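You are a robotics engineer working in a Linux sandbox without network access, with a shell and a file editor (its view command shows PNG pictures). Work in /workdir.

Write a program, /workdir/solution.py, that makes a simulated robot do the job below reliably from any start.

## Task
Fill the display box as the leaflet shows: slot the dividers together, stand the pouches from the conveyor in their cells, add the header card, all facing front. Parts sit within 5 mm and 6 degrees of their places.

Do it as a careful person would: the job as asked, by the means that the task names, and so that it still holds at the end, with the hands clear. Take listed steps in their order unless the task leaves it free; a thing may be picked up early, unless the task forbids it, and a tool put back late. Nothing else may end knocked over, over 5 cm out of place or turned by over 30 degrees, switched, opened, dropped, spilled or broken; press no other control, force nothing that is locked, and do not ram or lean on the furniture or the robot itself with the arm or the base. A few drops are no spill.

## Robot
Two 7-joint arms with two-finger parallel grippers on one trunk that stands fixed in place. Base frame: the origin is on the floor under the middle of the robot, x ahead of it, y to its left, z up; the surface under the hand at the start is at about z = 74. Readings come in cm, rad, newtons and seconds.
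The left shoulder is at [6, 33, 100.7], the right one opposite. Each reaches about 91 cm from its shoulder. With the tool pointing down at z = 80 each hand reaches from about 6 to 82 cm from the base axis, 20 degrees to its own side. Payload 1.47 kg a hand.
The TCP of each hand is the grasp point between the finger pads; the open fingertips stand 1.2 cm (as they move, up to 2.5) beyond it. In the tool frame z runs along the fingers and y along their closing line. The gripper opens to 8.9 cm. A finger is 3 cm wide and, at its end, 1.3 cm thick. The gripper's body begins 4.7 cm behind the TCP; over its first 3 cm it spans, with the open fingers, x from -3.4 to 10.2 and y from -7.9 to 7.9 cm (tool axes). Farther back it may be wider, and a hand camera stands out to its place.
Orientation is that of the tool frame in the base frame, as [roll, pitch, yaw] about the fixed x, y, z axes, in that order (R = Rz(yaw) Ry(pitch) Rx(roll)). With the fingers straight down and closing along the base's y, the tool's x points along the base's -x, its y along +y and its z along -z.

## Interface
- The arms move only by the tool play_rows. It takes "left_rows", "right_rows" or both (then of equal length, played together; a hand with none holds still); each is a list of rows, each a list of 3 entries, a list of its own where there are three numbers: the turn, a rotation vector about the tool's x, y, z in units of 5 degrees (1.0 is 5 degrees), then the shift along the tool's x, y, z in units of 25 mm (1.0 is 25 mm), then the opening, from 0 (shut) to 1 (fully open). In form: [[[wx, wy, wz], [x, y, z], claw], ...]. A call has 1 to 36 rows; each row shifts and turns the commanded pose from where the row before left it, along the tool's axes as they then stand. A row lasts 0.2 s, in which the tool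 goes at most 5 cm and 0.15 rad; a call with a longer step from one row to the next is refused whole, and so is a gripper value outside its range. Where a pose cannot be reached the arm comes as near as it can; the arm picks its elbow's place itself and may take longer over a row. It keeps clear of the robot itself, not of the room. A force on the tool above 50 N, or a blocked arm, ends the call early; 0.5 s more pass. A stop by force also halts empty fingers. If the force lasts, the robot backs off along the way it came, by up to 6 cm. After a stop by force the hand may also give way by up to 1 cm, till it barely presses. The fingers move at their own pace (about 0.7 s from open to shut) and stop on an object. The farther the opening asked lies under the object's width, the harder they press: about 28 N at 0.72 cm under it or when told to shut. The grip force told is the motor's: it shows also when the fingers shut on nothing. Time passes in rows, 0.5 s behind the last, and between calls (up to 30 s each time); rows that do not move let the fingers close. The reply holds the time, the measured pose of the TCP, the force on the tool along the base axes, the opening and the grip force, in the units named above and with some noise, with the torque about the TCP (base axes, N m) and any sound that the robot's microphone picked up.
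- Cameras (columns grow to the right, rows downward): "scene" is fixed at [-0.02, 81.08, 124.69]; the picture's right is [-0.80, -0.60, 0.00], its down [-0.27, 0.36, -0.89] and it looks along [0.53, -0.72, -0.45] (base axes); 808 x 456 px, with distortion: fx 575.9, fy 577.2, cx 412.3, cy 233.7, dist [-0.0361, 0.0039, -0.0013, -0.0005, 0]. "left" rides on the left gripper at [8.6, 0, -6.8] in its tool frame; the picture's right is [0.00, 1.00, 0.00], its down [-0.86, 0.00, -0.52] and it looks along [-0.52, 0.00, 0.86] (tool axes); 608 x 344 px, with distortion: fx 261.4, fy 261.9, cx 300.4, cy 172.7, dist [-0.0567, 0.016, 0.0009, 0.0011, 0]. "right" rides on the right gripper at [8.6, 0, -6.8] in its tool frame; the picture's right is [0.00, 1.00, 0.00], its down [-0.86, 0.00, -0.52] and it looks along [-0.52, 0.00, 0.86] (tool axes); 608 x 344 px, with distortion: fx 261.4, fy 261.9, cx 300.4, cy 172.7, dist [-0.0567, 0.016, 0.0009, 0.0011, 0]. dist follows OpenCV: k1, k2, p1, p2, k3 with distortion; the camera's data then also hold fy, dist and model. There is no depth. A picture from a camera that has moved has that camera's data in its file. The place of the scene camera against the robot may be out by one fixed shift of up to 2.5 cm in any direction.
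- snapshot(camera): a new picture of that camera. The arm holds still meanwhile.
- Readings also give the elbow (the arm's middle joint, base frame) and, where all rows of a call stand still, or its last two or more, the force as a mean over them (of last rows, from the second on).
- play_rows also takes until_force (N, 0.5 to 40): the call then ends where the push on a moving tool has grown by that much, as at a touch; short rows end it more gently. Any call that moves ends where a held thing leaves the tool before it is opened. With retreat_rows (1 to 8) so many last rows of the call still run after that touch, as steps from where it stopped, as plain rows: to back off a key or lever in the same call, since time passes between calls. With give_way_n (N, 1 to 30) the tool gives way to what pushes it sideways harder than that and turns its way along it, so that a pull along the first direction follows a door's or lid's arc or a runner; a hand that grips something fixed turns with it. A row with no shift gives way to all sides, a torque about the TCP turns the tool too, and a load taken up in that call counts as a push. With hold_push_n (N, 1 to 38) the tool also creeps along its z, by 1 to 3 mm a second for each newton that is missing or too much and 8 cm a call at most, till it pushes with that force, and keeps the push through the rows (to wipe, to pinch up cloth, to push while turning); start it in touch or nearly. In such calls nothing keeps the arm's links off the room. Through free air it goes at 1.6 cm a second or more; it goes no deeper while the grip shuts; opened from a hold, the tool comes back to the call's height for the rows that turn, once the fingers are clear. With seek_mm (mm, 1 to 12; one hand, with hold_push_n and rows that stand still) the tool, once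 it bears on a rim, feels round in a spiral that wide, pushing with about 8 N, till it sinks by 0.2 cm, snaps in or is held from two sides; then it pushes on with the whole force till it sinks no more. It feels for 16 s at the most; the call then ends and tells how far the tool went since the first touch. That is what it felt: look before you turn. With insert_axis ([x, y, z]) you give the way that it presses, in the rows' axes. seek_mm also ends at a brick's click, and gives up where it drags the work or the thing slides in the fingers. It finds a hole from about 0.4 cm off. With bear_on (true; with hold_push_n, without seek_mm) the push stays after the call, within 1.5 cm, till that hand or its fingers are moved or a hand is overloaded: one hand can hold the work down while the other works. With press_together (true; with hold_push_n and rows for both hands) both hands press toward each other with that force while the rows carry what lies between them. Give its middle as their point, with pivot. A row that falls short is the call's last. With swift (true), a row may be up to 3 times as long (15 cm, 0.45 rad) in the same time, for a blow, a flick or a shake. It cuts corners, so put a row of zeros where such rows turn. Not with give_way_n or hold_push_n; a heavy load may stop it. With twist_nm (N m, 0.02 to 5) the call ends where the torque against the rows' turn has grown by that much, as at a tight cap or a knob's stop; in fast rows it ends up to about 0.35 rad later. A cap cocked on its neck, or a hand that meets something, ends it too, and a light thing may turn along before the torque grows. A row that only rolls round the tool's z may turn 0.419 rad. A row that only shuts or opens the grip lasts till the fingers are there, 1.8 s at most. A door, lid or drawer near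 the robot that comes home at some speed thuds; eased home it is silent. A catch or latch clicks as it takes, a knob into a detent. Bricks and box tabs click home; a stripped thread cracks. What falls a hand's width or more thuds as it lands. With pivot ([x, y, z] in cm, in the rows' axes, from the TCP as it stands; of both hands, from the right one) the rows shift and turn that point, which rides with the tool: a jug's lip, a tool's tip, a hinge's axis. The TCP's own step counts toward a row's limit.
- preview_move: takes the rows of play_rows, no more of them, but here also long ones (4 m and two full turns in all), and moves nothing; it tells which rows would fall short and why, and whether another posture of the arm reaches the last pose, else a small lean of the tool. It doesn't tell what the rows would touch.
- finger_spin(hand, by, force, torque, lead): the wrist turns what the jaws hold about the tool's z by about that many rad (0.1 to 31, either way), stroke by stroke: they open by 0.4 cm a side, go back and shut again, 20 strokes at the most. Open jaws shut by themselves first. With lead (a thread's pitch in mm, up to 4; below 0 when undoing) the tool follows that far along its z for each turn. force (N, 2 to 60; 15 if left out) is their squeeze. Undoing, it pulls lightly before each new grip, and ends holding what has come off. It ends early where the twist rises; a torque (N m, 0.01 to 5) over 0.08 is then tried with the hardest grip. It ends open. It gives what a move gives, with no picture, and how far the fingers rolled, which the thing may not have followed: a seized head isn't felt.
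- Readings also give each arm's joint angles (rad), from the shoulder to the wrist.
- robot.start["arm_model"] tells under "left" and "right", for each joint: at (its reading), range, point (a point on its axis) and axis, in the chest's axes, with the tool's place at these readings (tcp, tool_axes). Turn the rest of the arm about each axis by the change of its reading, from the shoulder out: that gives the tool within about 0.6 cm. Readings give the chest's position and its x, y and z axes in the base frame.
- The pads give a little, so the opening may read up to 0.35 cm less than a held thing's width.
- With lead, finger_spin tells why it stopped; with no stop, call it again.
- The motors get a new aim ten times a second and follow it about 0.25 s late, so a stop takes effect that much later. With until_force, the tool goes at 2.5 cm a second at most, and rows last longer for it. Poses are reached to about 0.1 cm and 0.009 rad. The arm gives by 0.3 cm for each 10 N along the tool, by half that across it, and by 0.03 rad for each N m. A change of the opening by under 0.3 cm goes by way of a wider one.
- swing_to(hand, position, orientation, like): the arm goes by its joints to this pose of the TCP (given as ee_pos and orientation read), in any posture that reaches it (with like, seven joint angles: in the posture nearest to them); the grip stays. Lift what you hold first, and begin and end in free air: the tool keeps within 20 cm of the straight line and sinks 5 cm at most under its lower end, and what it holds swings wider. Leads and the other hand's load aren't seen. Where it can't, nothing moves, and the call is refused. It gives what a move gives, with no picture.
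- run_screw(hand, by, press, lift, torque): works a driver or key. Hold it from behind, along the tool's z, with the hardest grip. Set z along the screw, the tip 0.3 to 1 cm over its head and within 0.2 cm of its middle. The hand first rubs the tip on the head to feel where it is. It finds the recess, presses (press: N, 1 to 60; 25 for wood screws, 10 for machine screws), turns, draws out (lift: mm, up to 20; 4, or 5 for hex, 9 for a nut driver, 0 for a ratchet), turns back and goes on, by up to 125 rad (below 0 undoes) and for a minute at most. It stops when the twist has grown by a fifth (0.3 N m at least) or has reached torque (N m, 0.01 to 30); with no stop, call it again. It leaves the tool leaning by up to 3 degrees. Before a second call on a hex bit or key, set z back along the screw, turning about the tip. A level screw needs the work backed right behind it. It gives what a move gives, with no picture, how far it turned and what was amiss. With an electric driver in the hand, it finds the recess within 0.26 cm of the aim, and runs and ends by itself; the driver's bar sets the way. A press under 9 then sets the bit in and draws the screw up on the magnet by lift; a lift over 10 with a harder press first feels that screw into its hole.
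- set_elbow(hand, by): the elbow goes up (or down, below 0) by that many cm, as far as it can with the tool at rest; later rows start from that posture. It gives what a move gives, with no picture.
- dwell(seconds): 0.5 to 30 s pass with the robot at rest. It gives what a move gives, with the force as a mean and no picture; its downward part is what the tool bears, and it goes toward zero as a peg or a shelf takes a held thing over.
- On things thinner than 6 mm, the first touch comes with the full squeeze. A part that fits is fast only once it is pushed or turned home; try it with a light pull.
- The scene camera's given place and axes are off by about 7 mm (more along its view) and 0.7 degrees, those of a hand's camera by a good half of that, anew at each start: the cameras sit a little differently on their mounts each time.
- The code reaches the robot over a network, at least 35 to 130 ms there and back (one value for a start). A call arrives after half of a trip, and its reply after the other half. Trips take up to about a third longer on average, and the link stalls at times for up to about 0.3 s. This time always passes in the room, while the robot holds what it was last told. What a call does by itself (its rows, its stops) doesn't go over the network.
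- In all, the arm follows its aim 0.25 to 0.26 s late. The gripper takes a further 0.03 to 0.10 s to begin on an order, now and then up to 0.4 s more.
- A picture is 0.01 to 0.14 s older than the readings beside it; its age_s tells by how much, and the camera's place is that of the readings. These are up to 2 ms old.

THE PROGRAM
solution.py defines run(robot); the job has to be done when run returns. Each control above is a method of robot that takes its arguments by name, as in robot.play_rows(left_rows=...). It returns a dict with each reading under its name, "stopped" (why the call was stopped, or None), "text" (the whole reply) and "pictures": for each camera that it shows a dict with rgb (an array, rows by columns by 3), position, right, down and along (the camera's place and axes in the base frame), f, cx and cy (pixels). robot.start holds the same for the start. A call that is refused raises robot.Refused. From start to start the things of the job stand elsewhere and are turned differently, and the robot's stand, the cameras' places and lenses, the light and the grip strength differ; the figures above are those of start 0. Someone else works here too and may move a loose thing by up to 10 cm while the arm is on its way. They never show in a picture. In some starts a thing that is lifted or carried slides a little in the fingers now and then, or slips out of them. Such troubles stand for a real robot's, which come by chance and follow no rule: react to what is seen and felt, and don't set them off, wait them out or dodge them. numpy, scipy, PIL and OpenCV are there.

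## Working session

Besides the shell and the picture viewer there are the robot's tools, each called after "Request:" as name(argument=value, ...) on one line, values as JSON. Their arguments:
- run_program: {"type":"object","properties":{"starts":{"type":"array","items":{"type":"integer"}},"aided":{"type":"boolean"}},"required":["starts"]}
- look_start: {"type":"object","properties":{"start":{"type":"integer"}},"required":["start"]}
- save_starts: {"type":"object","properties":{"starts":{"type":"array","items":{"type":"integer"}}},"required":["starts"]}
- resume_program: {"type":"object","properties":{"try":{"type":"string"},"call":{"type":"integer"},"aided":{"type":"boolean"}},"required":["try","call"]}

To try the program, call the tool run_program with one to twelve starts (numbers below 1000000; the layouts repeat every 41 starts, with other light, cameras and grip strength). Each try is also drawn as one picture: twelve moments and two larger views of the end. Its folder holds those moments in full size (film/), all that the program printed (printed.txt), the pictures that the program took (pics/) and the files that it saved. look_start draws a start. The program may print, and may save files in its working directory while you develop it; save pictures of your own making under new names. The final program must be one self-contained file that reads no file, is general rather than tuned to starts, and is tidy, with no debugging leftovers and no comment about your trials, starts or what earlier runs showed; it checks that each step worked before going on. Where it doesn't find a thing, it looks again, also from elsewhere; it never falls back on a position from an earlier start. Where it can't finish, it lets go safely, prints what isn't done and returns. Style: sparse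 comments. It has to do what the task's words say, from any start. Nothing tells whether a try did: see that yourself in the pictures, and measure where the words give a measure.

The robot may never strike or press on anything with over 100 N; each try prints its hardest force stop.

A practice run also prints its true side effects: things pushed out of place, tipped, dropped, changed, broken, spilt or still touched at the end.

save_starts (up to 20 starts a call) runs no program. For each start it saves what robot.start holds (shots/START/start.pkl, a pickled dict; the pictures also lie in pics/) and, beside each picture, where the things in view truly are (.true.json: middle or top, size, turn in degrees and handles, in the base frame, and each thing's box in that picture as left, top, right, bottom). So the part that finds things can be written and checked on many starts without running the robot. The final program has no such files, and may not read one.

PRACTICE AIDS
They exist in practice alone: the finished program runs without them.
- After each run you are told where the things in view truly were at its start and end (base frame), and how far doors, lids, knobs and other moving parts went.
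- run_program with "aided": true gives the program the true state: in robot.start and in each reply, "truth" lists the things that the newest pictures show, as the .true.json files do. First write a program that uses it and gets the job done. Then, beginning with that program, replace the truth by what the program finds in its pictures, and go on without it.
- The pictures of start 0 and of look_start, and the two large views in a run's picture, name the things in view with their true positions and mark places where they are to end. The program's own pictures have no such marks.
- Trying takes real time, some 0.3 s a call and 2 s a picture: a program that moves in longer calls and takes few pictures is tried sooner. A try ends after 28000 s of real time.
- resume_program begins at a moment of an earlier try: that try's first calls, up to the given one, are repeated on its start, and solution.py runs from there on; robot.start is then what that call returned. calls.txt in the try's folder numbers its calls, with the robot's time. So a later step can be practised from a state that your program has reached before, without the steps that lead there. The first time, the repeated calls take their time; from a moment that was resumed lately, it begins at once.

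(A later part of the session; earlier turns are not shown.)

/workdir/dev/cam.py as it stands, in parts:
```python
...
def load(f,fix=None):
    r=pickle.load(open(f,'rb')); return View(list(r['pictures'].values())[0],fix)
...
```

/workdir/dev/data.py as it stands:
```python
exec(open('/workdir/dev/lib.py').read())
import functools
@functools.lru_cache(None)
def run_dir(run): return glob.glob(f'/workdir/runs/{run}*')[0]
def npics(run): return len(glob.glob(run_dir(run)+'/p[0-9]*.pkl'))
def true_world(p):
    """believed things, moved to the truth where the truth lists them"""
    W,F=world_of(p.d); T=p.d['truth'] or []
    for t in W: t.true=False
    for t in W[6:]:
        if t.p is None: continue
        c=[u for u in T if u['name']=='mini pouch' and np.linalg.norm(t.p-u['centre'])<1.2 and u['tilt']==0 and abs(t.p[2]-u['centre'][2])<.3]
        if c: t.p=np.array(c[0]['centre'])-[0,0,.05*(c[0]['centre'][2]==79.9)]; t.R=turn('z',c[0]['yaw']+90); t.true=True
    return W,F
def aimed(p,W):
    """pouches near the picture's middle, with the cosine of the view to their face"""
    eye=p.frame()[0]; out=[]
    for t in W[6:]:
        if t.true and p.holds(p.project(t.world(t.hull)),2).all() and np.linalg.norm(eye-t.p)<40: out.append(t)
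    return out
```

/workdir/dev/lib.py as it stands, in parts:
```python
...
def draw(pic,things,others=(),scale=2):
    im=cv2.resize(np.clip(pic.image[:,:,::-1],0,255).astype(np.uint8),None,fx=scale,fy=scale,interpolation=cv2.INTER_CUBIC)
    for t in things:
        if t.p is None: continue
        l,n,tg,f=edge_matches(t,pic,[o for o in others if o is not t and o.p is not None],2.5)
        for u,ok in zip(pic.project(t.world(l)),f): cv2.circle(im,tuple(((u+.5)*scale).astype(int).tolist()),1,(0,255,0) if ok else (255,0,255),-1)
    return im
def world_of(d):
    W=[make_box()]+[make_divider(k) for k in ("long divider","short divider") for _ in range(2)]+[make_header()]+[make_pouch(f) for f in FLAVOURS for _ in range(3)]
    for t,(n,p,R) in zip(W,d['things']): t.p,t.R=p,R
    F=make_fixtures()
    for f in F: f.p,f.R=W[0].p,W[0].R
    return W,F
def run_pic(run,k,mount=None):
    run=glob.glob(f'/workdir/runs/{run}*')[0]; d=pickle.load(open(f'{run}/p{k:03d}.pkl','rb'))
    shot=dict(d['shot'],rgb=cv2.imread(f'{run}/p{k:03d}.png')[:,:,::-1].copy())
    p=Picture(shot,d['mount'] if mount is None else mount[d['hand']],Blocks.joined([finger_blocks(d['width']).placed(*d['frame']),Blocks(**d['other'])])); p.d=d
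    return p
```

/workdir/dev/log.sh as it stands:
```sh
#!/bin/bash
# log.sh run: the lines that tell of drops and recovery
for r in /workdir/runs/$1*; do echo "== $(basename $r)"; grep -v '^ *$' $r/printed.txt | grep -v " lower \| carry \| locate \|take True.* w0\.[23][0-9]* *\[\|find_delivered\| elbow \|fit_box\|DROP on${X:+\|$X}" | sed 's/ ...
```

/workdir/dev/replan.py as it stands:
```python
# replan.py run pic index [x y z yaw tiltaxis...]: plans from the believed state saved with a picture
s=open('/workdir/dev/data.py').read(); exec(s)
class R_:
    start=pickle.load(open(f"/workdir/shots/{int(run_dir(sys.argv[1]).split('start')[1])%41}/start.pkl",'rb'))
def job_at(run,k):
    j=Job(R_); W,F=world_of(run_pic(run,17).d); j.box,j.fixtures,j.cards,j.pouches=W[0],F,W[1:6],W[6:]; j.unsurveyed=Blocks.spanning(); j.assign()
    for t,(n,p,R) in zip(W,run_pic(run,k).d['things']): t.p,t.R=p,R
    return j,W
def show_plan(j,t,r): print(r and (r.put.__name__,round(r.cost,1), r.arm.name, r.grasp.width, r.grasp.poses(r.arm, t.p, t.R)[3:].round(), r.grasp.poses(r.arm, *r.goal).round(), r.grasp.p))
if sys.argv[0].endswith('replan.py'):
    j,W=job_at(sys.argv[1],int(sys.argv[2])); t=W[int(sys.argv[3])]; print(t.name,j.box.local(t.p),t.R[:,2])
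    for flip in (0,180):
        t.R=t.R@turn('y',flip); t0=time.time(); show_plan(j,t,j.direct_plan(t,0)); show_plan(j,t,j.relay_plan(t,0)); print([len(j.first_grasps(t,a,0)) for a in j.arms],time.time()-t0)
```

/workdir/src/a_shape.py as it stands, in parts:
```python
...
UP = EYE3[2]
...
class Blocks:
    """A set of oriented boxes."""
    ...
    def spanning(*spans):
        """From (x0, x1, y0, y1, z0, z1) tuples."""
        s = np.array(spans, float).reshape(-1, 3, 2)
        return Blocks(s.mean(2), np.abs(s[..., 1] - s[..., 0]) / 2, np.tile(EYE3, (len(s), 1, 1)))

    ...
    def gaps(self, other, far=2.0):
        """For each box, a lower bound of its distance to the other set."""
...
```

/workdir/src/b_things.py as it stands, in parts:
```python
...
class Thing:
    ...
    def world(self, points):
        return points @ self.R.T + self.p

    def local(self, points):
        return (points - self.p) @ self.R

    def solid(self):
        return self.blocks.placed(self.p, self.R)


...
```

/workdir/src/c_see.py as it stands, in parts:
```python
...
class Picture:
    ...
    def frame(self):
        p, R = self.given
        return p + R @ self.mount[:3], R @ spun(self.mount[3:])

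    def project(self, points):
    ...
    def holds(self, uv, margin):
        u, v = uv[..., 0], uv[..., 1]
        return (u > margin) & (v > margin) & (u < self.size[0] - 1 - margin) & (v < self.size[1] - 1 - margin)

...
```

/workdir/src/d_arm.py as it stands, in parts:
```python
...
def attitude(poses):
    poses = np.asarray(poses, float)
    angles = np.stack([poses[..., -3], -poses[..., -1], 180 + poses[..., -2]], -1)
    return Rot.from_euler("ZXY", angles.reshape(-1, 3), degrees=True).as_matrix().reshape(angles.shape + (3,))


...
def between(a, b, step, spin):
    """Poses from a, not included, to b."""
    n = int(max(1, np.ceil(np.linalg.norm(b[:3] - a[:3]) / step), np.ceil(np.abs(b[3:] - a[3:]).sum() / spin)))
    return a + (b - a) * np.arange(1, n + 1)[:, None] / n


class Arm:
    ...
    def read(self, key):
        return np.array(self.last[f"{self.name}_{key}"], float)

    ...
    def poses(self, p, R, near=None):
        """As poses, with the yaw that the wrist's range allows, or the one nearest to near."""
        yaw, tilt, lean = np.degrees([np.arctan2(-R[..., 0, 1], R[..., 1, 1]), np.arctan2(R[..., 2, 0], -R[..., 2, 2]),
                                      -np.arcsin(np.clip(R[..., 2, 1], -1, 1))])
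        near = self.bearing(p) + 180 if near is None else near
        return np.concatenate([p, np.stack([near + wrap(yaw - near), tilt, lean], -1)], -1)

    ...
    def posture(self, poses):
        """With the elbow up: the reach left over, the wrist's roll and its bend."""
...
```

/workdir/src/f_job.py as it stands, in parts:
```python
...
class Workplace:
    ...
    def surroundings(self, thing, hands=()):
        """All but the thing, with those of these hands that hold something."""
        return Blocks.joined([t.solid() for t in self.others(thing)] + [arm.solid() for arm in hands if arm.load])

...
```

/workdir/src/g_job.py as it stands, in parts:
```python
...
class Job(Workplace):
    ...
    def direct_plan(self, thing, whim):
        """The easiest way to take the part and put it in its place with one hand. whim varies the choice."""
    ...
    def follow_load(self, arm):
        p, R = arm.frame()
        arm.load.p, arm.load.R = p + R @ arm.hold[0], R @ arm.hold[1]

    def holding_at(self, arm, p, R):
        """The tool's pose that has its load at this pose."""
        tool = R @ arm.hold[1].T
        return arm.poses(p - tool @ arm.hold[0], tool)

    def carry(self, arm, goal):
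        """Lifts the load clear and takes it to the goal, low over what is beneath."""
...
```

Request:
run_program(starts=[0,1], aided=true)

```text
start 0: the program ran to its end; ended at 654 s after 323 calls; force stops 2, the hardest at 58 N; side effects: none; picture: runs/019_start0/film.png
truly, at the start (base frame, cm): long divider strip middle [31.5, 35.5, 77.5], turned -90.0 degrees; short divider strip middle [34.0, -22.0, 77.6], turned -90.0 degrees; long divider strip middle [37.0, 35.5, 77.5], turned -90.0 degrees; short divider strip middle [40.0, -22.0, 77.6], turned -90.0 degrees; header card middle [42.9, 35.5, 83.8], turned -90.0 degrees; mini pouch middle [55.0, 44.3, 85.5], turned -106.0 degrees; mini pouch middle [54.7, 34.6, 85.5], turned -90.0 degrees; mini pouch middle [54.8, 22.5, 85.5], turned -82.0 degrees; mini pouch middle [54.9, 12.7, 85.5], turned -87.0 degrees; mini pouch middle [53.7, 3.6, 85.5], turned 39.0 degrees; mini pouch middle [55.0, -6.5, 85.5], turned -97.0 degrees; mini pouch middle [54.8, -17.5, 85.5], turned -87.0 degrees; mini pouch middle [54.9, -29.1, 85.5], turned -87.0 degrees; mini pouch middle [53.6, -45.4, 85.5], turned -109.0 degrees; display box middle [37.4, 5.0, 77.7], turned -90.0 degrees; display leaflet middle [77.4, 0.0, 96.3], turned -90.0 degrees
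truly, at the end (base frame, cm): long divider strip middle [39.0, 28.9, 79.4], turned -79.0 degrees; short divider strip middle [36.8, 6.3, 75.2], turned -2.0 degrees; long divider strip middle [30.3, 35.0, 76.8], turned -102.0 degrees; short divider strip middle [39.9, -21.7, 77.6], turned -90.0 degrees; header card middle [43.1, 36.4, 83.8], turned -90.0 degrees; mini pouch middle [55.0, 44.3, 85.5], turned -106.0 degrees; mini pouch middle [54.7, 34.6, 85.5], turned -90.0 degrees; mini pouch middle [35.7, -41.1, 75.2], turned 135.0 degrees; mini pouch middle [54.9, 12.7, 85.5], turned -87.0 degrees; mini pouch middle [53.7, 3.6, 85.5], turned 39.0 degrees; mini pouch middle [55.0, -6.5, 85.5], turned -97.0 degrees; mini pouch middle [54.8, -17.5, 85.5], turned -87.0 degrees; mini pouch middle [54.9, -29.1, 85.5], turned -87.0 degrees; mini pouch middle [53.6, -45.4, 85.5], turned -109.0 degrees; display box middle [37.3, 7.2, 78.4], turned -96.0 degrees; display leaflet middle [77.4, 0.0, 96.3], turned -90.0 degrees

start 1: the program ran to its end; ended at 513 s after 231 calls; force stops 0; side effects: none; picture: runs/019_start1/film.png
truly, at the start (base frame, cm): long divider strip middle [36.5, 45.5, 77.5], turned -90.0 degrees; short divider strip middle [39.0, -12.0, 77.6], turned -90.0 degrees; long divider strip middle [42.0, 45.5, 77.5], turned -90.0 degrees; short divider strip middle [45.0, -12.0, 77.6], turned -90.0 degrees; header card middle [47.9, 45.5, 83.8], turned -90.0 degrees; mini pouch middle [59.5, 54.6, 85.5], turned -100.0 degrees; mini pouch middle [59.5, 43.0, 85.5], turned -95.0 degrees; mini pouch middle [59.4, 31.8, 85.5], turned -83.0 degrees; mini pouch middle [58.1, 23.2, 85.5], turned 180.0 degrees; mini pouch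 middle [60.0, 13.6, 85.5], turned -89.0 degrees; mini pouch middle [59.8, 2.5, 85.5], turned -92.0 degrees; mini pouch middle [59.5, -6.5, 85.5], turned -94.0 degrees; mini pouch middle [60.1, -21.3, 85.5], turned 126.0 degrees; mini pouch middle [60.5, -34.7, 85.5], turned 60.0 degrees; display box middle [42.4, 15.0, 77.7], turned -90.0 degrees; display leaflet middle [82.4, 10.0, 96.3], turned -90.0 degrees
truly, at the end (base frame, cm): long divider strip middle [32.5, 45.7, 74.6], turned -90.0 degrees; short divider strip middle [42.0, 19.2, 77.2], turned -180.0 degrees; long divider strip middle [39.6, 15.3, 77.1], turned -90.0 degrees; short divider strip middle [45.0, -12.0, 77.6], turned -90.0 degrees; header card middle [47.9, 45.5, 83.8], turned -90.0 degrees; mini pouch middle [59.5, 54.6, 85.5], turned -100.0 degrees; mini pouch middle [59.5, 43.0, 85.5], turned -95.0 degrees; mini pouch middle [34.4, -24.2, 79.5], turned 79.0 degrees; mini pouch middle [58.1, 23.2, 85.5], turned 180.0 degrees; mini pouch middle [60.0, 13.6, 85.5], turned -89.0 degrees; mini pouch middle [59.8, 2.5, 85.5], turned -92.0 degrees; mini pouch middle [59.5, -6.5, 85.5], turned -94.0 degrees; mini pouch middle [60.1, -21.3, 85.5], turned 126.0 degrees; mini pouch middle [60.5, -34.7, 85.5], turned 60.0 degrees; display box middle [42.4, 15.2, 77.7], turned -90.0 degrees; nut pouch middle [18.8, -87.5, 92.8], turned -87.0 degrees
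```

```bash
cd /workdir; N=40 dev/log.sh 019
```

```text
== 019_start0
p34 STUCK a long divider can't be reached long [0.6 29.1 3.6] y-78 t83 ERR [-1.25 5.42 -1.8 ] dy1 T93
p37 play left FAIL None want [36.87 -34.94 80.94 179.85 0. 25. ] off [-5.82 6.17 2.25 -25.98 0.18 -7.2 ] spare 0.0 roll 44/46 bend 97/96
p37 STAGED False (0, -38, 0.6, 90, -25)
p37 play left FAIL None want [30.47 -29.99 87.49 153.82 0. 17.69] off [0.41 1.26 -3.61 -0. -0. -0.07] spare 0.0 roll 44/46 bend 96/97
p37 has_lost SLIP short divider after 0.0 s, moved [-0.01 -0. 0. ]
p37 play left FAIL None want [30.25 -29.96 88.17 153.82 -0. 17.62] off [0.6 1.23 -3.92 0. 0. -0.11] spare 0.0 roll 44/46 bend 98/97
p39 search 353 [-7.8 -35.2 -0.2] t87 | 352 [-7.8 -35.2 -0.2] t94 TRUE ['[-7.7 -35.1 0.1] y-36 T90']
p41 pin_down True short [-7.8 -35.1 0.2] y144 t90 ERR [-0.08 0.04 0.06] dy-180 T90
p41 relay_plan ((7.3), 'left', (5.5), ([144., 0., -0.]), ([33., -27., 91., 187., -12., -34.]), ([-2.46, -4.6 , -0. ]))
p42 take False left [144. 1. -1.] short [-7.8 -35.1 0.2] y144 t89 ERR [0.65 1.52 0.09] dy-179 T90 w0.0 
p44 pin_down True short [-8.5 -36.6 0.2] y143 t90 ERR [-0.09 0.02 0.12] dy180 T90
p44 relay_plan ((8.0), 'left', (5.5), ([143., -0., -0.]), ([35., -24., 88., 150., -7., -50.]), ([-2.46, -4.6 , -0. ]))
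p45 take True left [143. 0. 0.] short [-8.5 -36.6 0.1] y143 t90 ERR [0.04 0.23 -0.06] dy180 T90 w5.46 
p47 pin_down True short [0.4 -33.4 12.2] y-36 t41 ERR [-0.1 0.11 -0.02] dy0 T41
p51 search 123 [-5.9 31.4 3.5] t89 | 118 [-6.4 27.2 4.4] t50 TRUE ['[-0.2 1.2 1.2] y-2 T93']
p53 pin_down True short [-6.7 30. 2.5] y77 t81 ERR [-6.41 28.75 1.32] dy79 T93
p53 relay_plan None
p53 STUCK a short divider can't be reached short [-6.7 30. 2.5] y77 t81 ERR [-6.41 28.75 1.32] dy79 T93
p56 STAGED True (18, 48, 6.8, 90, 50)
p56 play left FAIL None want [55.16 65.65 91.35 180.15 -0.27 -49.95] off [0.16 -1.23 -0.97 0. -0. 0.07] spare 0.0 roll -41/-38 bend 124/120
p56 has_lost SLIP red pouch after 0.0 s, moved [-0.01 0. -0.01]
p56 play left FAIL None want [55.32 67.86 93.26 180.15 -0.27 -49.88] off [-0.15 -3.35 -2.86 0.12 -0.09 0.11] spare 0.1 roll -40/-38 bend 124/119
p58 search 193 [19.3 59.5 1.5] t85 | 192 [19.5 59.4 1. ] t79 TRUE ['[19.4 60.7 1.2] y5 T99']
p60 pin_down True red [19.3 60.9 1.2] y5 t98 ERR [-0.08 0.22 -0.01] dy-0 T99
p60 relay_plan ((6.8), 'left', 6.6, ([95., 23., 0.]), ([37., -31., 89., 240., -41., -10.]), ([-1.24, -0. , -0.67]))
p61 take False left [95. 23. 1.] red [19.3 60.9 1.2] y5 t98 ERR [0.02 0.42 -0.01] dy-1 T99 w4.53 
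p63 pin_down True red [19.3 60.5 1.2] y6 t98 ERR [0.01 0.07 -0.05] dy-0 T99
p63 relay_plan ((6.6), 'left', 6.6, ([96., 8., 1.]), ([30., -35., 85., 259., -51., 9.]), ([-1.28, -0. , -1. ]))
p64 take False left [96. 8. 1.] red [19.3 60.5 1.2] y6 t98 ERR [-0.09 0.27 -0.05] dy-0 T99 w4.58 
p66 pin_down True red [19.3 60.4 1.1] y6 t99 ERR [-0.02 0.13 -0.05] dy0 T99
p66 relay_plan ((7.4), 'left', 6.6, ([276., -9., -1.]), ([41., -30., 91., 68., 30., 10.]), ([-1.28, 0. , 1. ]))
p67 take True left [276. -9. -1.] red [19.3 60.4 1.1] y6 t99 ERR [-0.02 0.23 -0.15] dy-1 T100 w4.67 
p69 pin_down True red [3.7 -34.6 14.9] y157 t51 ERR [-0.71 0.31 -0.1 ] dy-1 T51
p69 relay_plan ((10.7), 'right', 0.3, ([173., -55., 48.]), ([46., -17., 97., 69., -51., -17.]), ([-0. , 4.47, 6.05]))
p70 has_stayed NO red [3.7 -34.6 14.9] y157 t51 ERR [-0.71 0.31 -0.1 ] dy-1 T51 [1415.87 1. ]
p70 take False right [173. -54. 48.] red [3.7 -34.6 14.9] y157 t51 ERR [-0.71 0.31 -0.1 ] dy-1 T51 w0.33 
p72 confirm NO red [3.9 -34.5 15. ] y148 t55 ERR [-0.52 0.34 -0.02] dy-10 T51 [3013.19 0.78]
p72 pin_down False red [3.9 -34.5 15. ] y148 t55 ERR [-0.52 0.34 -0.02] dy-10 T51
p72 STUCK a red pouch can't be seen in the hand red [3.7 -34.6 14.9] y157 t51 ERR [-0.71 0.31 -0.1 ] dy-1 T51
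p72 END cpu 129
== 019_start1
p25 play left FAIL None want [38.99 -25.93 84.72 269.79 -0. 24.95] off [-1.86 0.06 -3.78 0.05 -0. -0.05] spare 0.0 roll 150/144 bend 95/95
p25 put_aside None
p25 STUCK a long divider can't be put down long [-5.6 30.8 5.2] y-90 t1 ERR [1.18 0.12 2.48] dy0 T28
p27 relay_plan ((6.7), 'left', 0.3, ([270., -45., 3.]), ([45., -19., 93., 262., -37., 11.]), ([0. , 12.17, 2.22]))
p30 pin_down True long [0.2 -45.9 15.8] y-100 t13 ERR [-0.08 0.09 -0.01] dy-0 T13
p32 FITTED long [-2.4 -0. 3.1] y-90 t0 ERR [-0.19 -0.13 -0. ] dy-0 T0
p35 STAGED False (0, 16, 0.6, 90, 25)
p35 has_lost SLIP short divider after 0.0 s, moved [0.02 0.01 -0.02]
p37 search 377 [-7.2 -20.3 0.7] t76 | 376 [-7.3 -20.4 0.8] t74 TRUE ['[-7.4 -20.5 1.1] y-89 T80']
p39 pin_down True short [-7.4 -20.4 1. ] y91 t80 ERR [-0.04 0.05 -0.08] dy-180 T80
p39 relay_plan ((7.1), 'left', (5.5), ([91., -5., 10.]), ([36., 42., 91., 359., -8., 63.]), ([1.81, -4.6 , 0. ]))
p40 has_stayed NO short [-7.4 -20.4 1. ] y91 t80 ERR [2.16 2.15 0.92] dy173 T90 [22230.91 0.44]
p40 take False left [91. -5. 10.] short [-7.4 -20.4 1. ] y91 t80 ERR [2.16 2.15 0.92] dy173 T90 w0.27 
p42 pin_down True short [-9.6 -22.5 0. ] y-82 t90 ERR [-0.05 0.1 -0.07] dy0 T90
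p42 relay_plan ((7.4), 'left', (5.5), ([98., -1., 0.]), ([41., 37., 91., 357., -15., 64.]), ([-2.46, 4.6 , -0. ]))
p43 take True left [98. -1. 0.] short [-9.6 -22.5 0. ] y-82 t90 ERR [-0.06 0.21 -0.16] dy0 T90 w5.55 
p45 pin_down True short [-4.9 19.4 15.2] y10 t26 ERR [-0.04 0.07 0.06] dy180 T26
p47 FITTED short [0. 3.9 3.1] y-0 t0 ERR [-0.01 -0.19 -0.1 ] dy180 T1
p50 play left FAIL None want [41.95 -34. 84.86 179.98 0. 50. ] off [-13.03 20.07 1.09 -0.09 -0.44 -0.23] spare 0.1 roll 55/67 bend 133/128
p50 STAGED False (0, -40, 1.2, 90, -50)
p50 play left FAIL None want [29.03 -17.35 88.89 179.89 -0.44 49.77] off [0.03 3.42 -2.76 0. 0. 0. ] spare -0.0 roll 54/66 bend 131/130
p50 has_lost SLIP red pouch after 0.0 s, moved [-0. -0. 0.]
p50 play left FAIL None want [29.08 -17.37 89.04 179.89 -0.44 49.72] off [-0.06 3.42 -2.84 0. 0. -0.01] spare 0.0 roll 54/66 bend 130/130
p50 corners NONE [[29.02 -13.95 86.2 179.89 -0.44 49.71]
 [25.62 -8.55 101.47 114.42 8.22 0. ]] [-5.14 2. ] 1.797552704001393
p50 travel NO left [29.02 -13.95 86.2 179.89 -0.44 49.71] -> [25.62 -8.55 101.47 114.42 8.22 0. ]
p50 corners NONE [[29.02 -13.95 86.2 179.89 -0.44 49.71]
 [25.62 -0.45 99.2 120.68 28. 0. ]] [-5.14 2. ] 1.797552704001393
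p50 travel NO left [29.02 -13.95 86.2 179.89 -0.44 49.71] -> [25.62 -0.45 99.2 120.68 28. 0. ]
p52 search 110 [-12.8 -28.3 1.2] t102 | 80 [-12.9 -27. 1.3] t73 TRUE ['[-12.7 -28. 1.2] y4 T99']
p54 pin_down True red [-12.7 -28. 1.2] y4 t98 ERR [-0.07 -0.01 0.02] dy-0 T99
p54 relay_plan ((6.9), 'left', 6.6, ([94., -8., 2.]), ([42., -4., 88., 78., 33., -6.]), ([1.28, -0. , -1. ]))
p55 take False left [94. -9. 2.] red [-12.7 -28. 1.2] y4 t98 ERR [-0.07 -0.21 0.02] dy-0 T99 w4.51 
p57 pin_down True red [-12.7 -27.8 1.2] y4 t98 ERR [-0.01 -0.01 0.05] dy0 T99
p57 relay_plan ((6.8), 'left', 6.6, ([94., -8., 1.]), ([36., -21., 85., 83., 34., -16.]), ([1.28, 0. , 1. ]))
p58 take True left [94. -9. 1.] red [-12.7 -27.8 1.2] y4 t98 ERR [-0.11 -0.21 -0.05] dy0 T101 w4.7 
p60 confirm NO red [-6.9 -35.4 11.2] y-9 t66 ERR [-0.82 0.29 1.59] dy-3 T59 [2463.75 0.58]
p60 pin_down False red [-6.9 -35.4 11.2] y-9 t66 ERR [-0.82 0.29 1.59] dy-3 T59
p60 STUCK a red pouch can't be seen in the hand red [-6. -35.9 9.7] y-6 t57 ERR [0.01 -0.16 0.1 ] dy-0 T59
p60 END cpu 112
```

```bash
cd /workdir && N=200 W=200 dev/log.sh 019_start0 | head -24; python3 -c "
import cv2,numpy as np
a=[cv2.imread(f'runs/019_start0/p{n:03d}.png') for n in (22,23,24,26)]
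cv2.imwrite('dev/v.png',np.vstack([np.hstack(a[:2]),np.hstack(a[2:])]))"
```

```text
== 019_start0
p16 START 0
p19 play left FAIL None want [34.94 23.66 81.04 179.87 0. -25. ] off [-0.35 -0.28 -0. -2.24 3.09 0.42] spare 43.3 roll -10/-31 bend 25/34
p19 STAGED False (-2, 16.5, 0.6, 90, 25)
p19 play left FAIL None want [34.46 25.25 85.09 177.87 3.12 -24.27] off [0.21 0.42 -0.22 2.23 -2.67 -1.2 ] spare 41.9 roll -4/-25 bend 38/46
p19 has_lost SLIP long divider after 0.0 s, moved [0.02 0. 0.03]
p21 search 186 [-2.2 17.3 2.5] t23 | 159 [-3.1 17.4 2.7] t22 TRUE ['[-1.9 17.1 2.6] y-2 T20']
p23 pin_down True long [-2. 17.2 2.5] y-2 t20 ERR [-0.06 0.07 -0.11] dy-0 T20
p24 play left FAIL stopped in row 23 (left hand): the force on the tool passed its limit at 58 N (the readings are from after the stop); the commanded pose is now the measured one want [39.35 9.79 86.
p24 play left FAIL stopped in row 10 (left hand): the force on the tool passed its limit at 58 N (the readings are from after the stop); the commanded pose is now the measured one want [31.45 40.45 81
p24 put_aside None
p24 STUCK a long divider can't be put down long [-3.6 24.5 10.9] y-89 t4 ERR [-0.44 -1.14 -4. ] dy-12 T60
p26 relay_plan ((7.0), 'left', 0.3, ([270., -45., 5.]), ([30., -24., 96., 263., -31., 34.]), ([0. , 12.17, 2.22]))
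p27 play left FAIL None want [25.45 2.51 83.92 269.97 -44.87 5.41] off [-0.03 16.97 0.4 -0.01 -0.08 0.06] spare 48.8 roll 71/54 bend 44/60
p27 put_aside [-0.11 30.54 3.55]
p32 put_aside [-0.12 30.54 3.55]
p34 confirm NO long [-1.1 30.2 3.5] y-84 t2 ERR [5.64 0.28 0.75] dy18 T100 [4917.69 0.83]
p34 pin_down True long [0.6 29.1 3.6] y-78 t83 ERR [-1.25 5.42 -1.8 ] dy1 T93
p34 relay_plan None
p34 STUCK a long divider can't be reached long [0.6 29.1 3.6] y-78 t83 ERR [-1.25 5.42 -1.8 ] dy1 T93
p37 play left FAIL None want [36.87 -34.94 80.94 179.85 0. 25. ] off [-5.82 6.17 2.25 -25.98 0.18 -7.2 ] spare 0.0 roll 44/46 bend 97/96
p37 STAGED False (0, -38, 0.6, 90, -25)
p37 play left FAIL None want [30.47 -29.99 87.49 153.82 0. 17.69] off [0.41 1.26 -3.61 -0. -0. -0.07] spare 0.0 roll 44/46 bend 96/97
p37 has_lost SLIP short divider after 0.0 s, moved [-0.01 -0. 0. ]
```

View /workdir/dev/v.png

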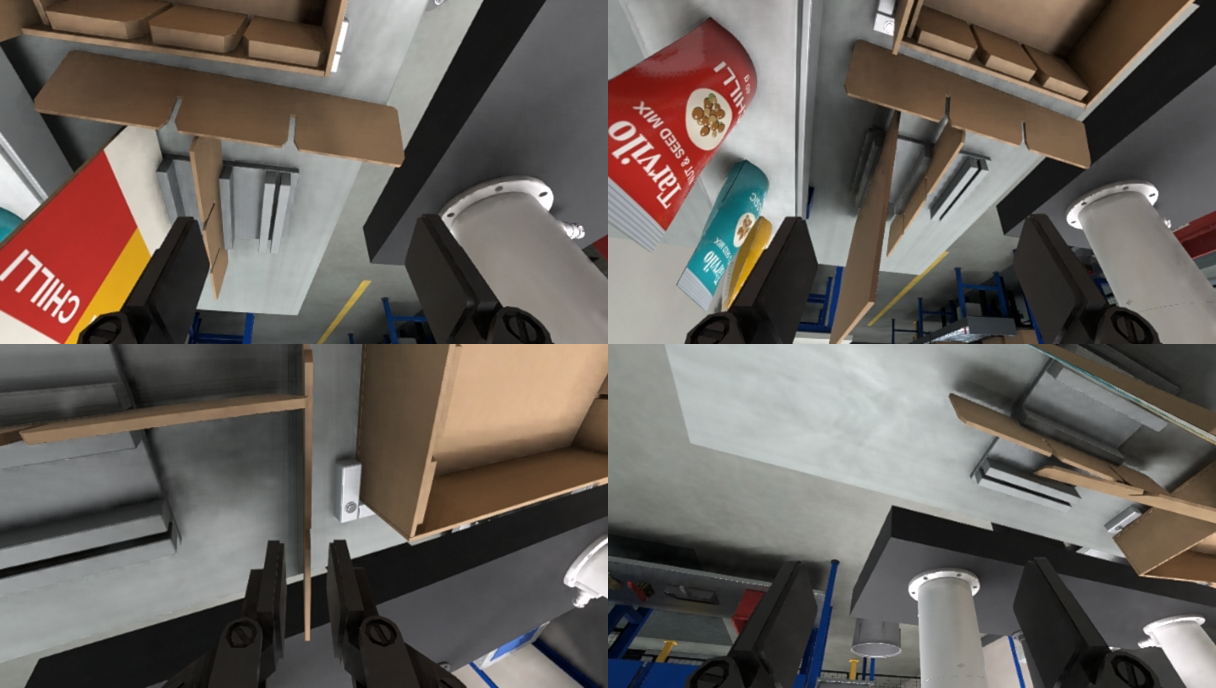

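```bash
cd /workdir && grep -v '^ *$' runs/019_start0/printed.txt | grep " p2[3-7] " | sed 's/doubt.*\] \[/[/; s/  */ /g; s/the force on.*measured one//' | cut -c1-230; python3 - <<'P'
import pickle,numpy as np
np.set_printoptions(precision=2,suppress=True,linewidth=170)
d=pickle.load(open('/workdir/shots/0/start.pkl','rb'))
for k,v in d['arm_model']['left'].items(): print(k,np.array(v).tolist())
P
```

```text
 128.3 c59 p23 pin_down True long divider at [-2. 17.2 2.5] y-2 t20 ERR [-0.06 0.07 -0.11] dy-0 T20 [1.3s]
 140.5 c64 p24 take True left [178. -0. -20.] long divider at [-2. 17.2 2.5] y-2 t20 ERR [-0.04 0.04 -0.07] dy-0 T21 w0.27 [0.5s]
 146.9 c66 p24 play left FAIL stopped in row 23 (left hand):  want [39.35 9.79 86.14 89.87 -0. 0. ] off [-5.61 7.87 2.66 11.9 3.38 2.49] spare 39.4 roll -40/-51 bend 47/46 [0.0s]
 146.9 c66 p24 carry False long divider at [-2.2 7.9 13. ] y-78 t4 ERR [-1.7 -2.45 -2.86] dy-39 T47 w2.8 [0.2s]
 150.4 c68 p24 play left FAIL stopped in row 10 (left hand):  want [31.45 40.45 81.59 90.07 -0. -0.41] off [ 1.92 -6.03 4.99 0.87 4.41 0.91] spare 42.5 roll -73/-98 bend 52/48 [0.0s]
 150.4 c68 p24 carry False long divider at [-3.6 24.5 10.9] y-89 t4 ERR [-0.44 -1.14 -4. ] dy-12 T60 w0.84 [0.1s]
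 150.4 c68 p24 put_aside None [0.2s]
 150.4 c68 p24 STUCK a long divider can't be put down long divider at [-3.6 24.5 10.9] y-89 t4 ERR [-0.44 -1.14 -4. ] dy-12 T60
 154.6 c71 p24 elbow {'hand': 'left', 'by': 30} [-7.97, 37.83, 126.49]
 159.4 c75 p26 locate long divider at [ 0. 30.6 3.6] y-90 t5 ERR [-0. 0.09 -0.05] dy-0 T5 [0.8s]
 159.4 c75 p26 relay_plan ((7.0), 'left', 0.3, ([270., -45., 5.]), ([ 30., -24., 96., 263., -31., 34.]), ([ 0. , 12.17, 2.22])) [3.8s]
 172.5 c79 p27 take True left [270. -45. 5.] long divider at [ 0. 30.6 3.6] y-90 t6 ERR [-0.01 0.03 -0.05] dy-0 T5 w0.3 [0.4s]
 182.4 c81 p27 play left FAIL None want [ 25.45 2.51 83.92 269.97 -44.87 5.41] off [-0.03 16.97 0.4 -0.01 -0.08 0.06] spare 48.8 roll 71/54 bend 44/60 [0.0s]
 182.4 c81 p27 carry False long divider at [-11.8 2.2 8.2] y-90 t5 ERR [0. 0.09 0.07] dy-0 T6 w0.28 [1.2s]
 189.3 c83 p27 carry True long divider at [-0.5 30.3 5.8] y-91 t1 ERR [ 0.4 0.02 -0.58] dy2 T4 w0.4 [0.2s]
 192.6 c86 p27 lower 0.66 F[-0.5 -0.6 0.8] long divider at [ 0.3 30.7 4.1] y-89 t1 ERR [ 0.1 -0.02 -2.58] dy1 T12 w0.34 [0.0s]
 192.6 c86 p27 put_aside [-0.11 30.54 3.55] [0.3s]
 196.5 c89 p27 elbow {'hand': 'left', 'by': 30} [10.06, 47.11, 126.85]
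at [0.63408, -0.42412, -0.26948, 2.10871, -0.11065, 1.44409, -2.73982]
range [[-3.05433, 3.05433], [-2.02458, 2.05949], [-3.05433, 3.05433], [-0.05236, 3.15905], [-3.05433, 3.05433], [-1.65806, 3.10669], [-3.05433, 3.05433]]
point [[6.0, 33.0, 0.0], [6.0, 33.0, 0.0], [-3.71, 40.14, 26.7], [0.83, 38.54, 28.79], [33.33, 25.67, 32.1], [33.33, 25.67, 32.1], [40.33, 22.7, 22.4]]
axis [[0.0, 0.0, -1.0], [0.5924, 0.8057, 0.0], [0.3315, -0.2438, -0.9114], [0.3755, 0.9203, -0.1096], [-0.9131, 0.3876, 0.1263], [0.3907, 0.9205, -0.0001], [-0.0001, 0.0001, 1.0]]
slides [False, False, False, False, False, False, False]
tcp [40.33, 22.7, 7.42]
tool_axes [[-1.0, -0.0004, -0.0001], [-0.0004, 1.0, -0.0001], [0.0001, -0.0001, -1.0]]
```

View /workdir/runs/019_start0/film.png

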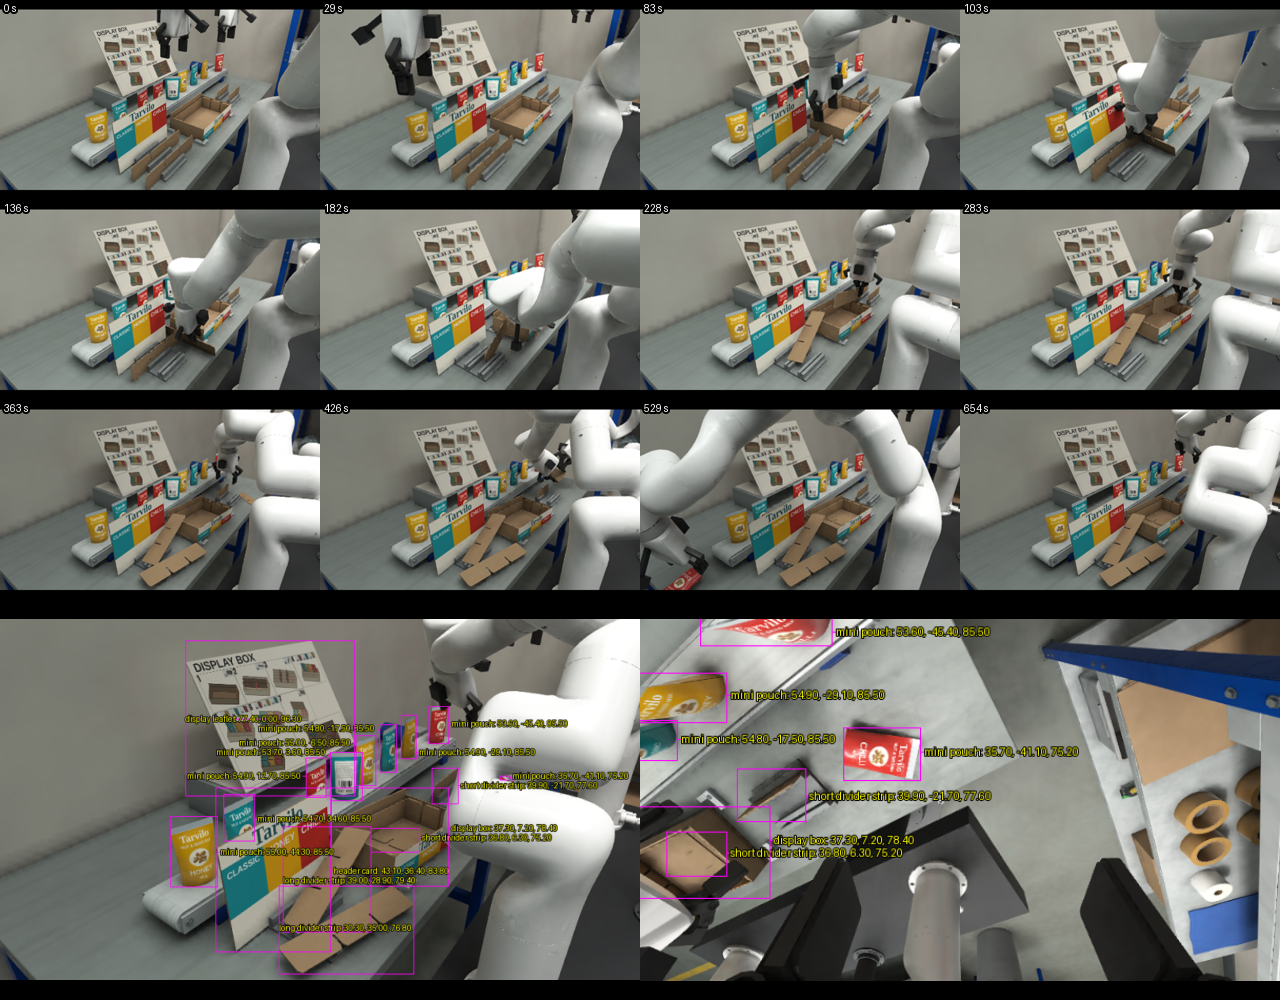

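```bash
cd /workdir && cat > /tmp/r.py <<'E'
import sys; sys.argv=['x']
exec(open('/workdir/dev/replan.py').read())
j,W=job_at('019_start0',24); t=W[1]; print(t.name,j.box.local(t.p))
pl=j.direct_plan(t,0); show_plan(j,t,pl); arm=pl.arm
j.arms[1].solid=lambda: Blocks.spanning()
arm.aim=pl.grasp.poses(arm,t.p,t.R); arm.frame=lambda:(arm.aim[:3],attitude(arm.aim)); arm.last=dict(arm.last,left_width=.3)
p,R=arm.frame(); arm.load,arm.hold=t,((t.p-p)@R,pl.grasp.R.T)
def move(*g,**k):
    for a,b in zip([arm.aim,*g],g):
        for q in between(a,b,3,15):
            arm.aim=q; j.follow_load(arm); print(q.round(0),np.round(arm.posture(q)),j.box.local(t.world(np.array([[0,-12.35,-2.75],[0,12.35,-2.75]]))).round(1).ravel(),t.solid().gaps(j.surroundings(t)))
    return True
arm.move=move
j.carry(arm,j.holding_at(arm,pl.goal[0]+7*UP,pl.goal[1]))
E
python3 /tmp/r.py; sed -n 62,68p runs/019_start0/calls.txt; ls runs/019_start0/film
```

```text
62 138.8 s play_rows
63 139.5 s play_rows
64 140.5 s play_rows
65 141.6 s play_rows
66 146.9 s play_rows
67 148.0 s play_rows
68 150.4 s play_rows
00_0s.png
01_29s.png
02_83s.png
03_103s.png
04_136s.png
05_182s.png
06_228s.png
07_283s.png
08_363s.png
09_426s.png
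10_529s.png
11_654s.pngTraceback (most recent call last):
  File "/tmp/r.py", line 2, in <module>
    exec(open('/workdir/dev/replan.py').read())
    ~~~~^^^^^^^^^^^^^^^^^^^^^^^^^^^^^^^^^^^^^^^
  File "<string>", line 3, in <module>
  File "<string>", line 4, in R_
IndexError: list index out of range
```

```bash
cd /workdir && sed -i "s/sys.argv=\['x'\]/sys.argv=['x','019_start0']/" /tmp/r.py && python3 /tmp/r.py
```

```text
long divider [-2.   17.18  2.49]
('insert', np.float64(3.3), 'left', 0.3, array([178.,  -0., -20.]), array([39., 10., 79., 90., -0.,  0.]), array([-0.  ,  4.7 ,  2.05]))
[ 30.  23.  80. 178.  -0. -20.] [ 47. -18.  34.] [ 10.3  15.8   1.9 -14.4  16.7   1.9] [0.19]
[ 31.  22.  83. 178.  -0. -20.] [ 46. -12.  39.] [ 10.6  14.8   4.4 -14.1  15.8   4.5] [1.16]
[ 31.  21.  86. 178.  -0. -20.] [45. -6. 44.] [ 10.9  13.8   7.  -13.8  14.8   7. ] [1.]
[ 31.  19.  86. 178.  -0. -20.] [44. -2. 44.] [ 10.9  12.1   7.6 -13.8  13.1   7.6] [0.26]
[ 31.  19.  86. 167.  -0. -17.] [42. -9. 46.] [ 10.4   8.7   7.7 -13.6  14.3   7.7] [0.34]
[ 31.  19.  86. 156.  -0. -15.] [ 41. -16.  48.] [  9.4   5.5   7.8 -13.1  15.6   7.8] [0.42]
[ 32.  18.  87. 145.  -0. -12.] [ 40. -22.  50.] [  8.    2.5   7.9 -12.3  16.7   7.9] [0.52]
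[ 32.  18.  87. 134.  -0. -10.] [ 39. -28.  50.] [  6.   -0.2   7.9 -11.1  17.6   8. ] [1.62]
[ 32.  17.  87. 123.  -0.  -7.] [ 38. -35.  50.] [ 3.8 -2.4  8.1 -9.7 18.4  8.1] [2.]
[ 32.  17.  87. 112.  -0.  -5.] [ 38. -42.  50.] [ 1.2 -4.1  8.2 -8.  18.8  8.2] [2.]
[ 32.  17.  87. 101.  -0.  -2.] [ 38. -50.  48.] [-1.5 -5.4  8.3 -6.2 18.9  8.3] [2.]
[33. 16. 87. 90. -0.  0.] [ 38. -58.  47.] [-4.3 -6.1  8.4 -4.3 18.6  8.4] [2.]
[34. 15. 87. 90. -0.  0.] [ 36. -57.  45.] [-2.7 -7.6  8.2 -2.7 17.1  8.2] [2.]
[36. 13. 87. 90. -0.  0.] [ 34. -56.  44.] [-1.  -9.2  7.9 -1.  15.5  7.9] [1.94]
[38. 11. 86. 90. -0.  0.] [ 32. -56.  44.] [  0.7 -10.8   7.6   0.7  13.9   7.6] [1.67]
[39. 10. 86. 90. -0.  0.] [ 30. -55.  44.] [  2.4 -12.3   7.3   2.4  12.4   7.3] [1.4]
```

```bash
cd /workdir && cat > /tmp/r.py <<'E'
exec(open('/workdir/dev/data.py').read())
ims=[]
for run,k in [('019_start1',59),('019_start1',60),('019_start0',68),('019_start0',69),('019_start0',70),('019_start0',72)]:
    p=run_pic(run,k); W,F=world_of(p.d); t=[t for t in W[6:] if t.R[2,2]<.95]
    ims.append(draw(p,t,W,1))
cv2.imwrite('/workdir/dev/v.png',np.vstack([np.hstack(ims[i:i+2]) for i in (0,2,4)]))
E
python3 /tmp/r.py
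```

```text
(no output)
```

View /workdir/dev/v.png

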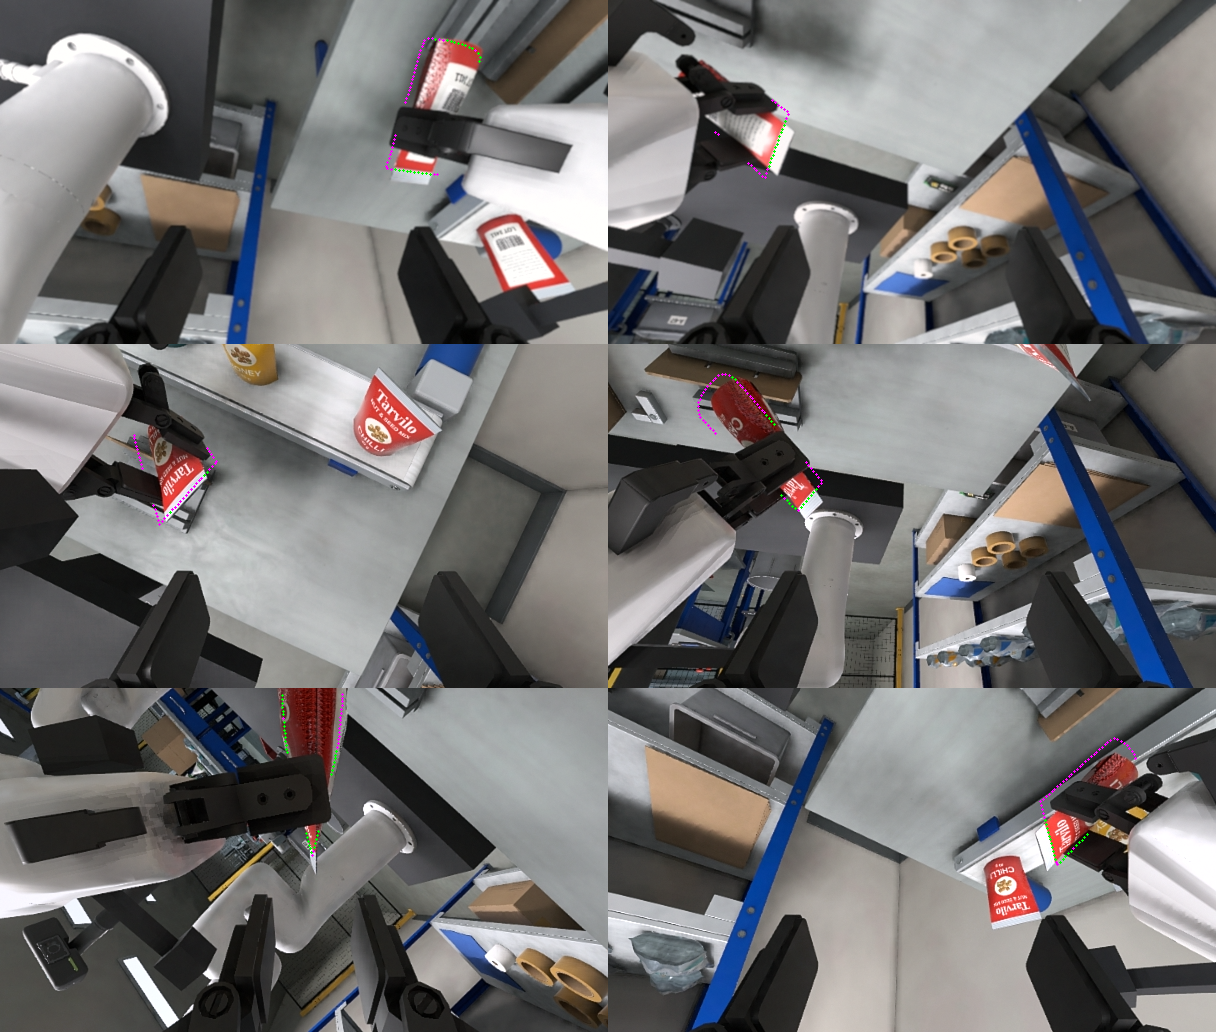

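```bash
cd /workdir && cat > dev/ortho.py <<'E'
exec(open('/workdir/dev/data.py').read())
def ortho(run,ks,z,xr,yr,s=6):
    X,Y=np.meshgrid(np.arange(xr[1],xr[0],-1/s),np.arange(yr[1],yr[0],-1/s),indexing='ij'); S=[]
    for k in ks:
        p=run_pic(run,k); W,F=world_of(run_pic(run,16).d); P=W[0].world(np.stack([X,Y,0*X+z],-1)); uv=p.project(P); e,A=p.frame()
        ok=p.holds(uv,1)&(((P-e)@A[:,2])>.5*np.linalg.norm(P-e,axis=-1)); im=cv2.remap(p.image,uv.astype(np.float32),None,cv2.INTER_CUBIC); im[~ok]=np.nan; S.append(im)
    im=np.clip(np.nan_to_num(np.nanmedian(S,0)),0,255).astype(np.uint8)[:,:,::-1].copy(); return im
def grid(im,xr,yr,s,step):
    for x in range(-100,100,step):
        v=int((xr[1]-x)*s); cv2.line(im,(0,v),(8,v),(0,255,0)); cv2.putText(im,str(x),(10,v+4),0,.35,(0,255,0))
        u=int((yr[1]-x)*s); cv2.line(im,(u,0),(u,8),(0,255,0)); cv2.putText(im,str(x),(u-8,20),0,.35,(0,255,0))
    return im
E
cat > /tmp/r.py <<'E'
exec(open('/workdir/dev/ortho.py').read())
import warnings; warnings.simplefilter('ignore')
xr,yr=(-25,45),(-85,85)
cv2.imwrite('/workdir/dev/v.png',np.vstack([grid(ortho(r,range(9,npics(r),2),0,xr,yr,7),xr,yr,7,5) for r in ('019_start1','018_start21')]))
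E
python3 /tmp/r.py
```

```text
(no output)
```

View /workdir/dev/v.png

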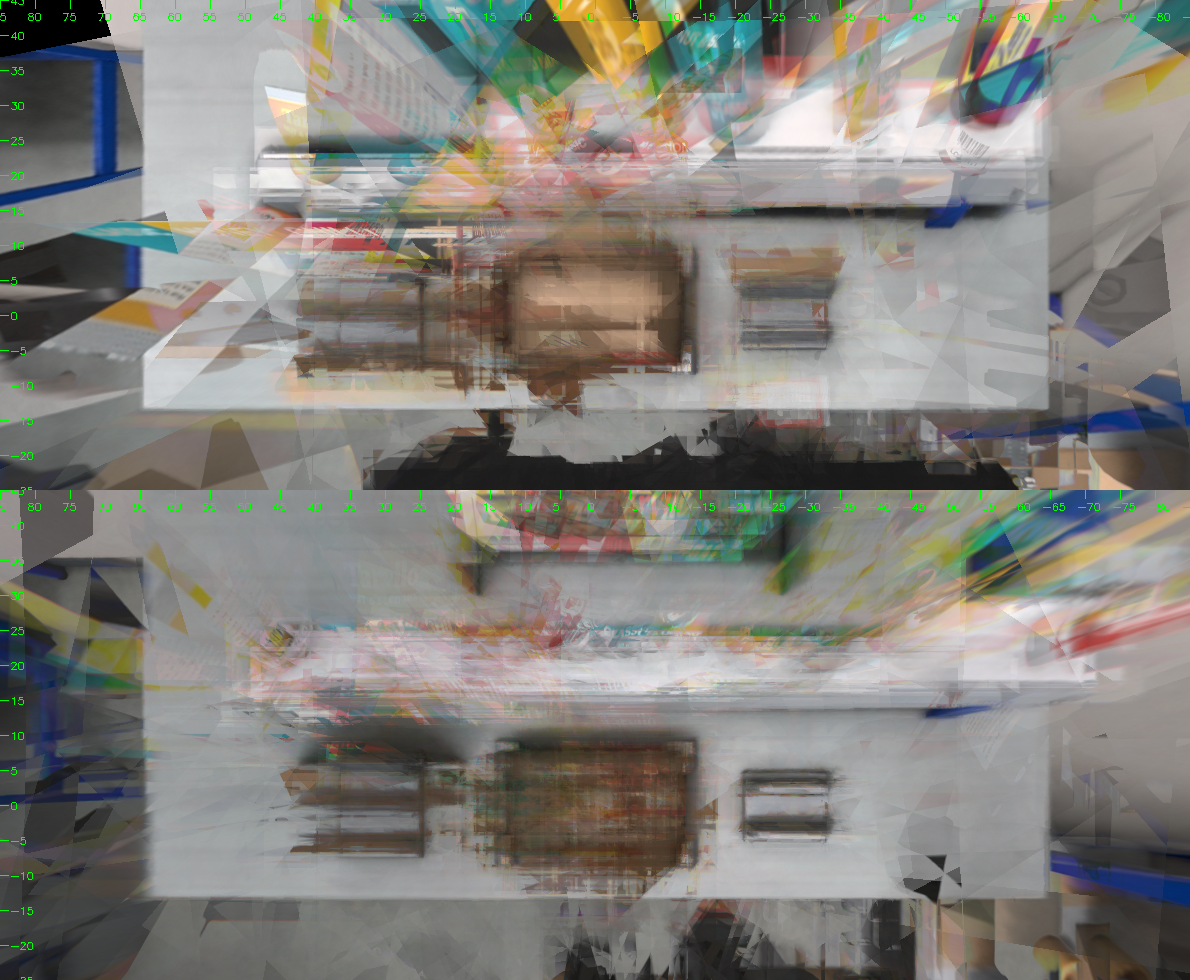

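```bash
cd /workdir && cat > /tmp/r.py <<'E'
exec(open('/workdir/dev/ortho.py').read())
import warnings; warnings.simplefilter('ignore')
xr,yr=(-12,14),(-36,-10); s=22; o=[]
for r,k,z in [('018_start16',34,2.7),('018_start16',35,2.7),('018_start21',32,1.2),('018_start16',35,1.2)]: o.append(grid(ortho(r,[k],z,xr,yr,s),xr,yr,s,2))
xr,yr=(-12,14),(12,38)
for r,k,z in [('019_start0',24,2.7),('019_start0',23,2.7)]: o.append(grid(ortho(r,[k],z,xr,yr,s),xr,yr,s,2))
cv2.imwrite('/workdir/dev/v.png',np.vstack([np.hstack([o[0],o[3]]),np.hstack(o[4:])]))
E
python3 /tmp/r.py
```

```text
(no output)
```

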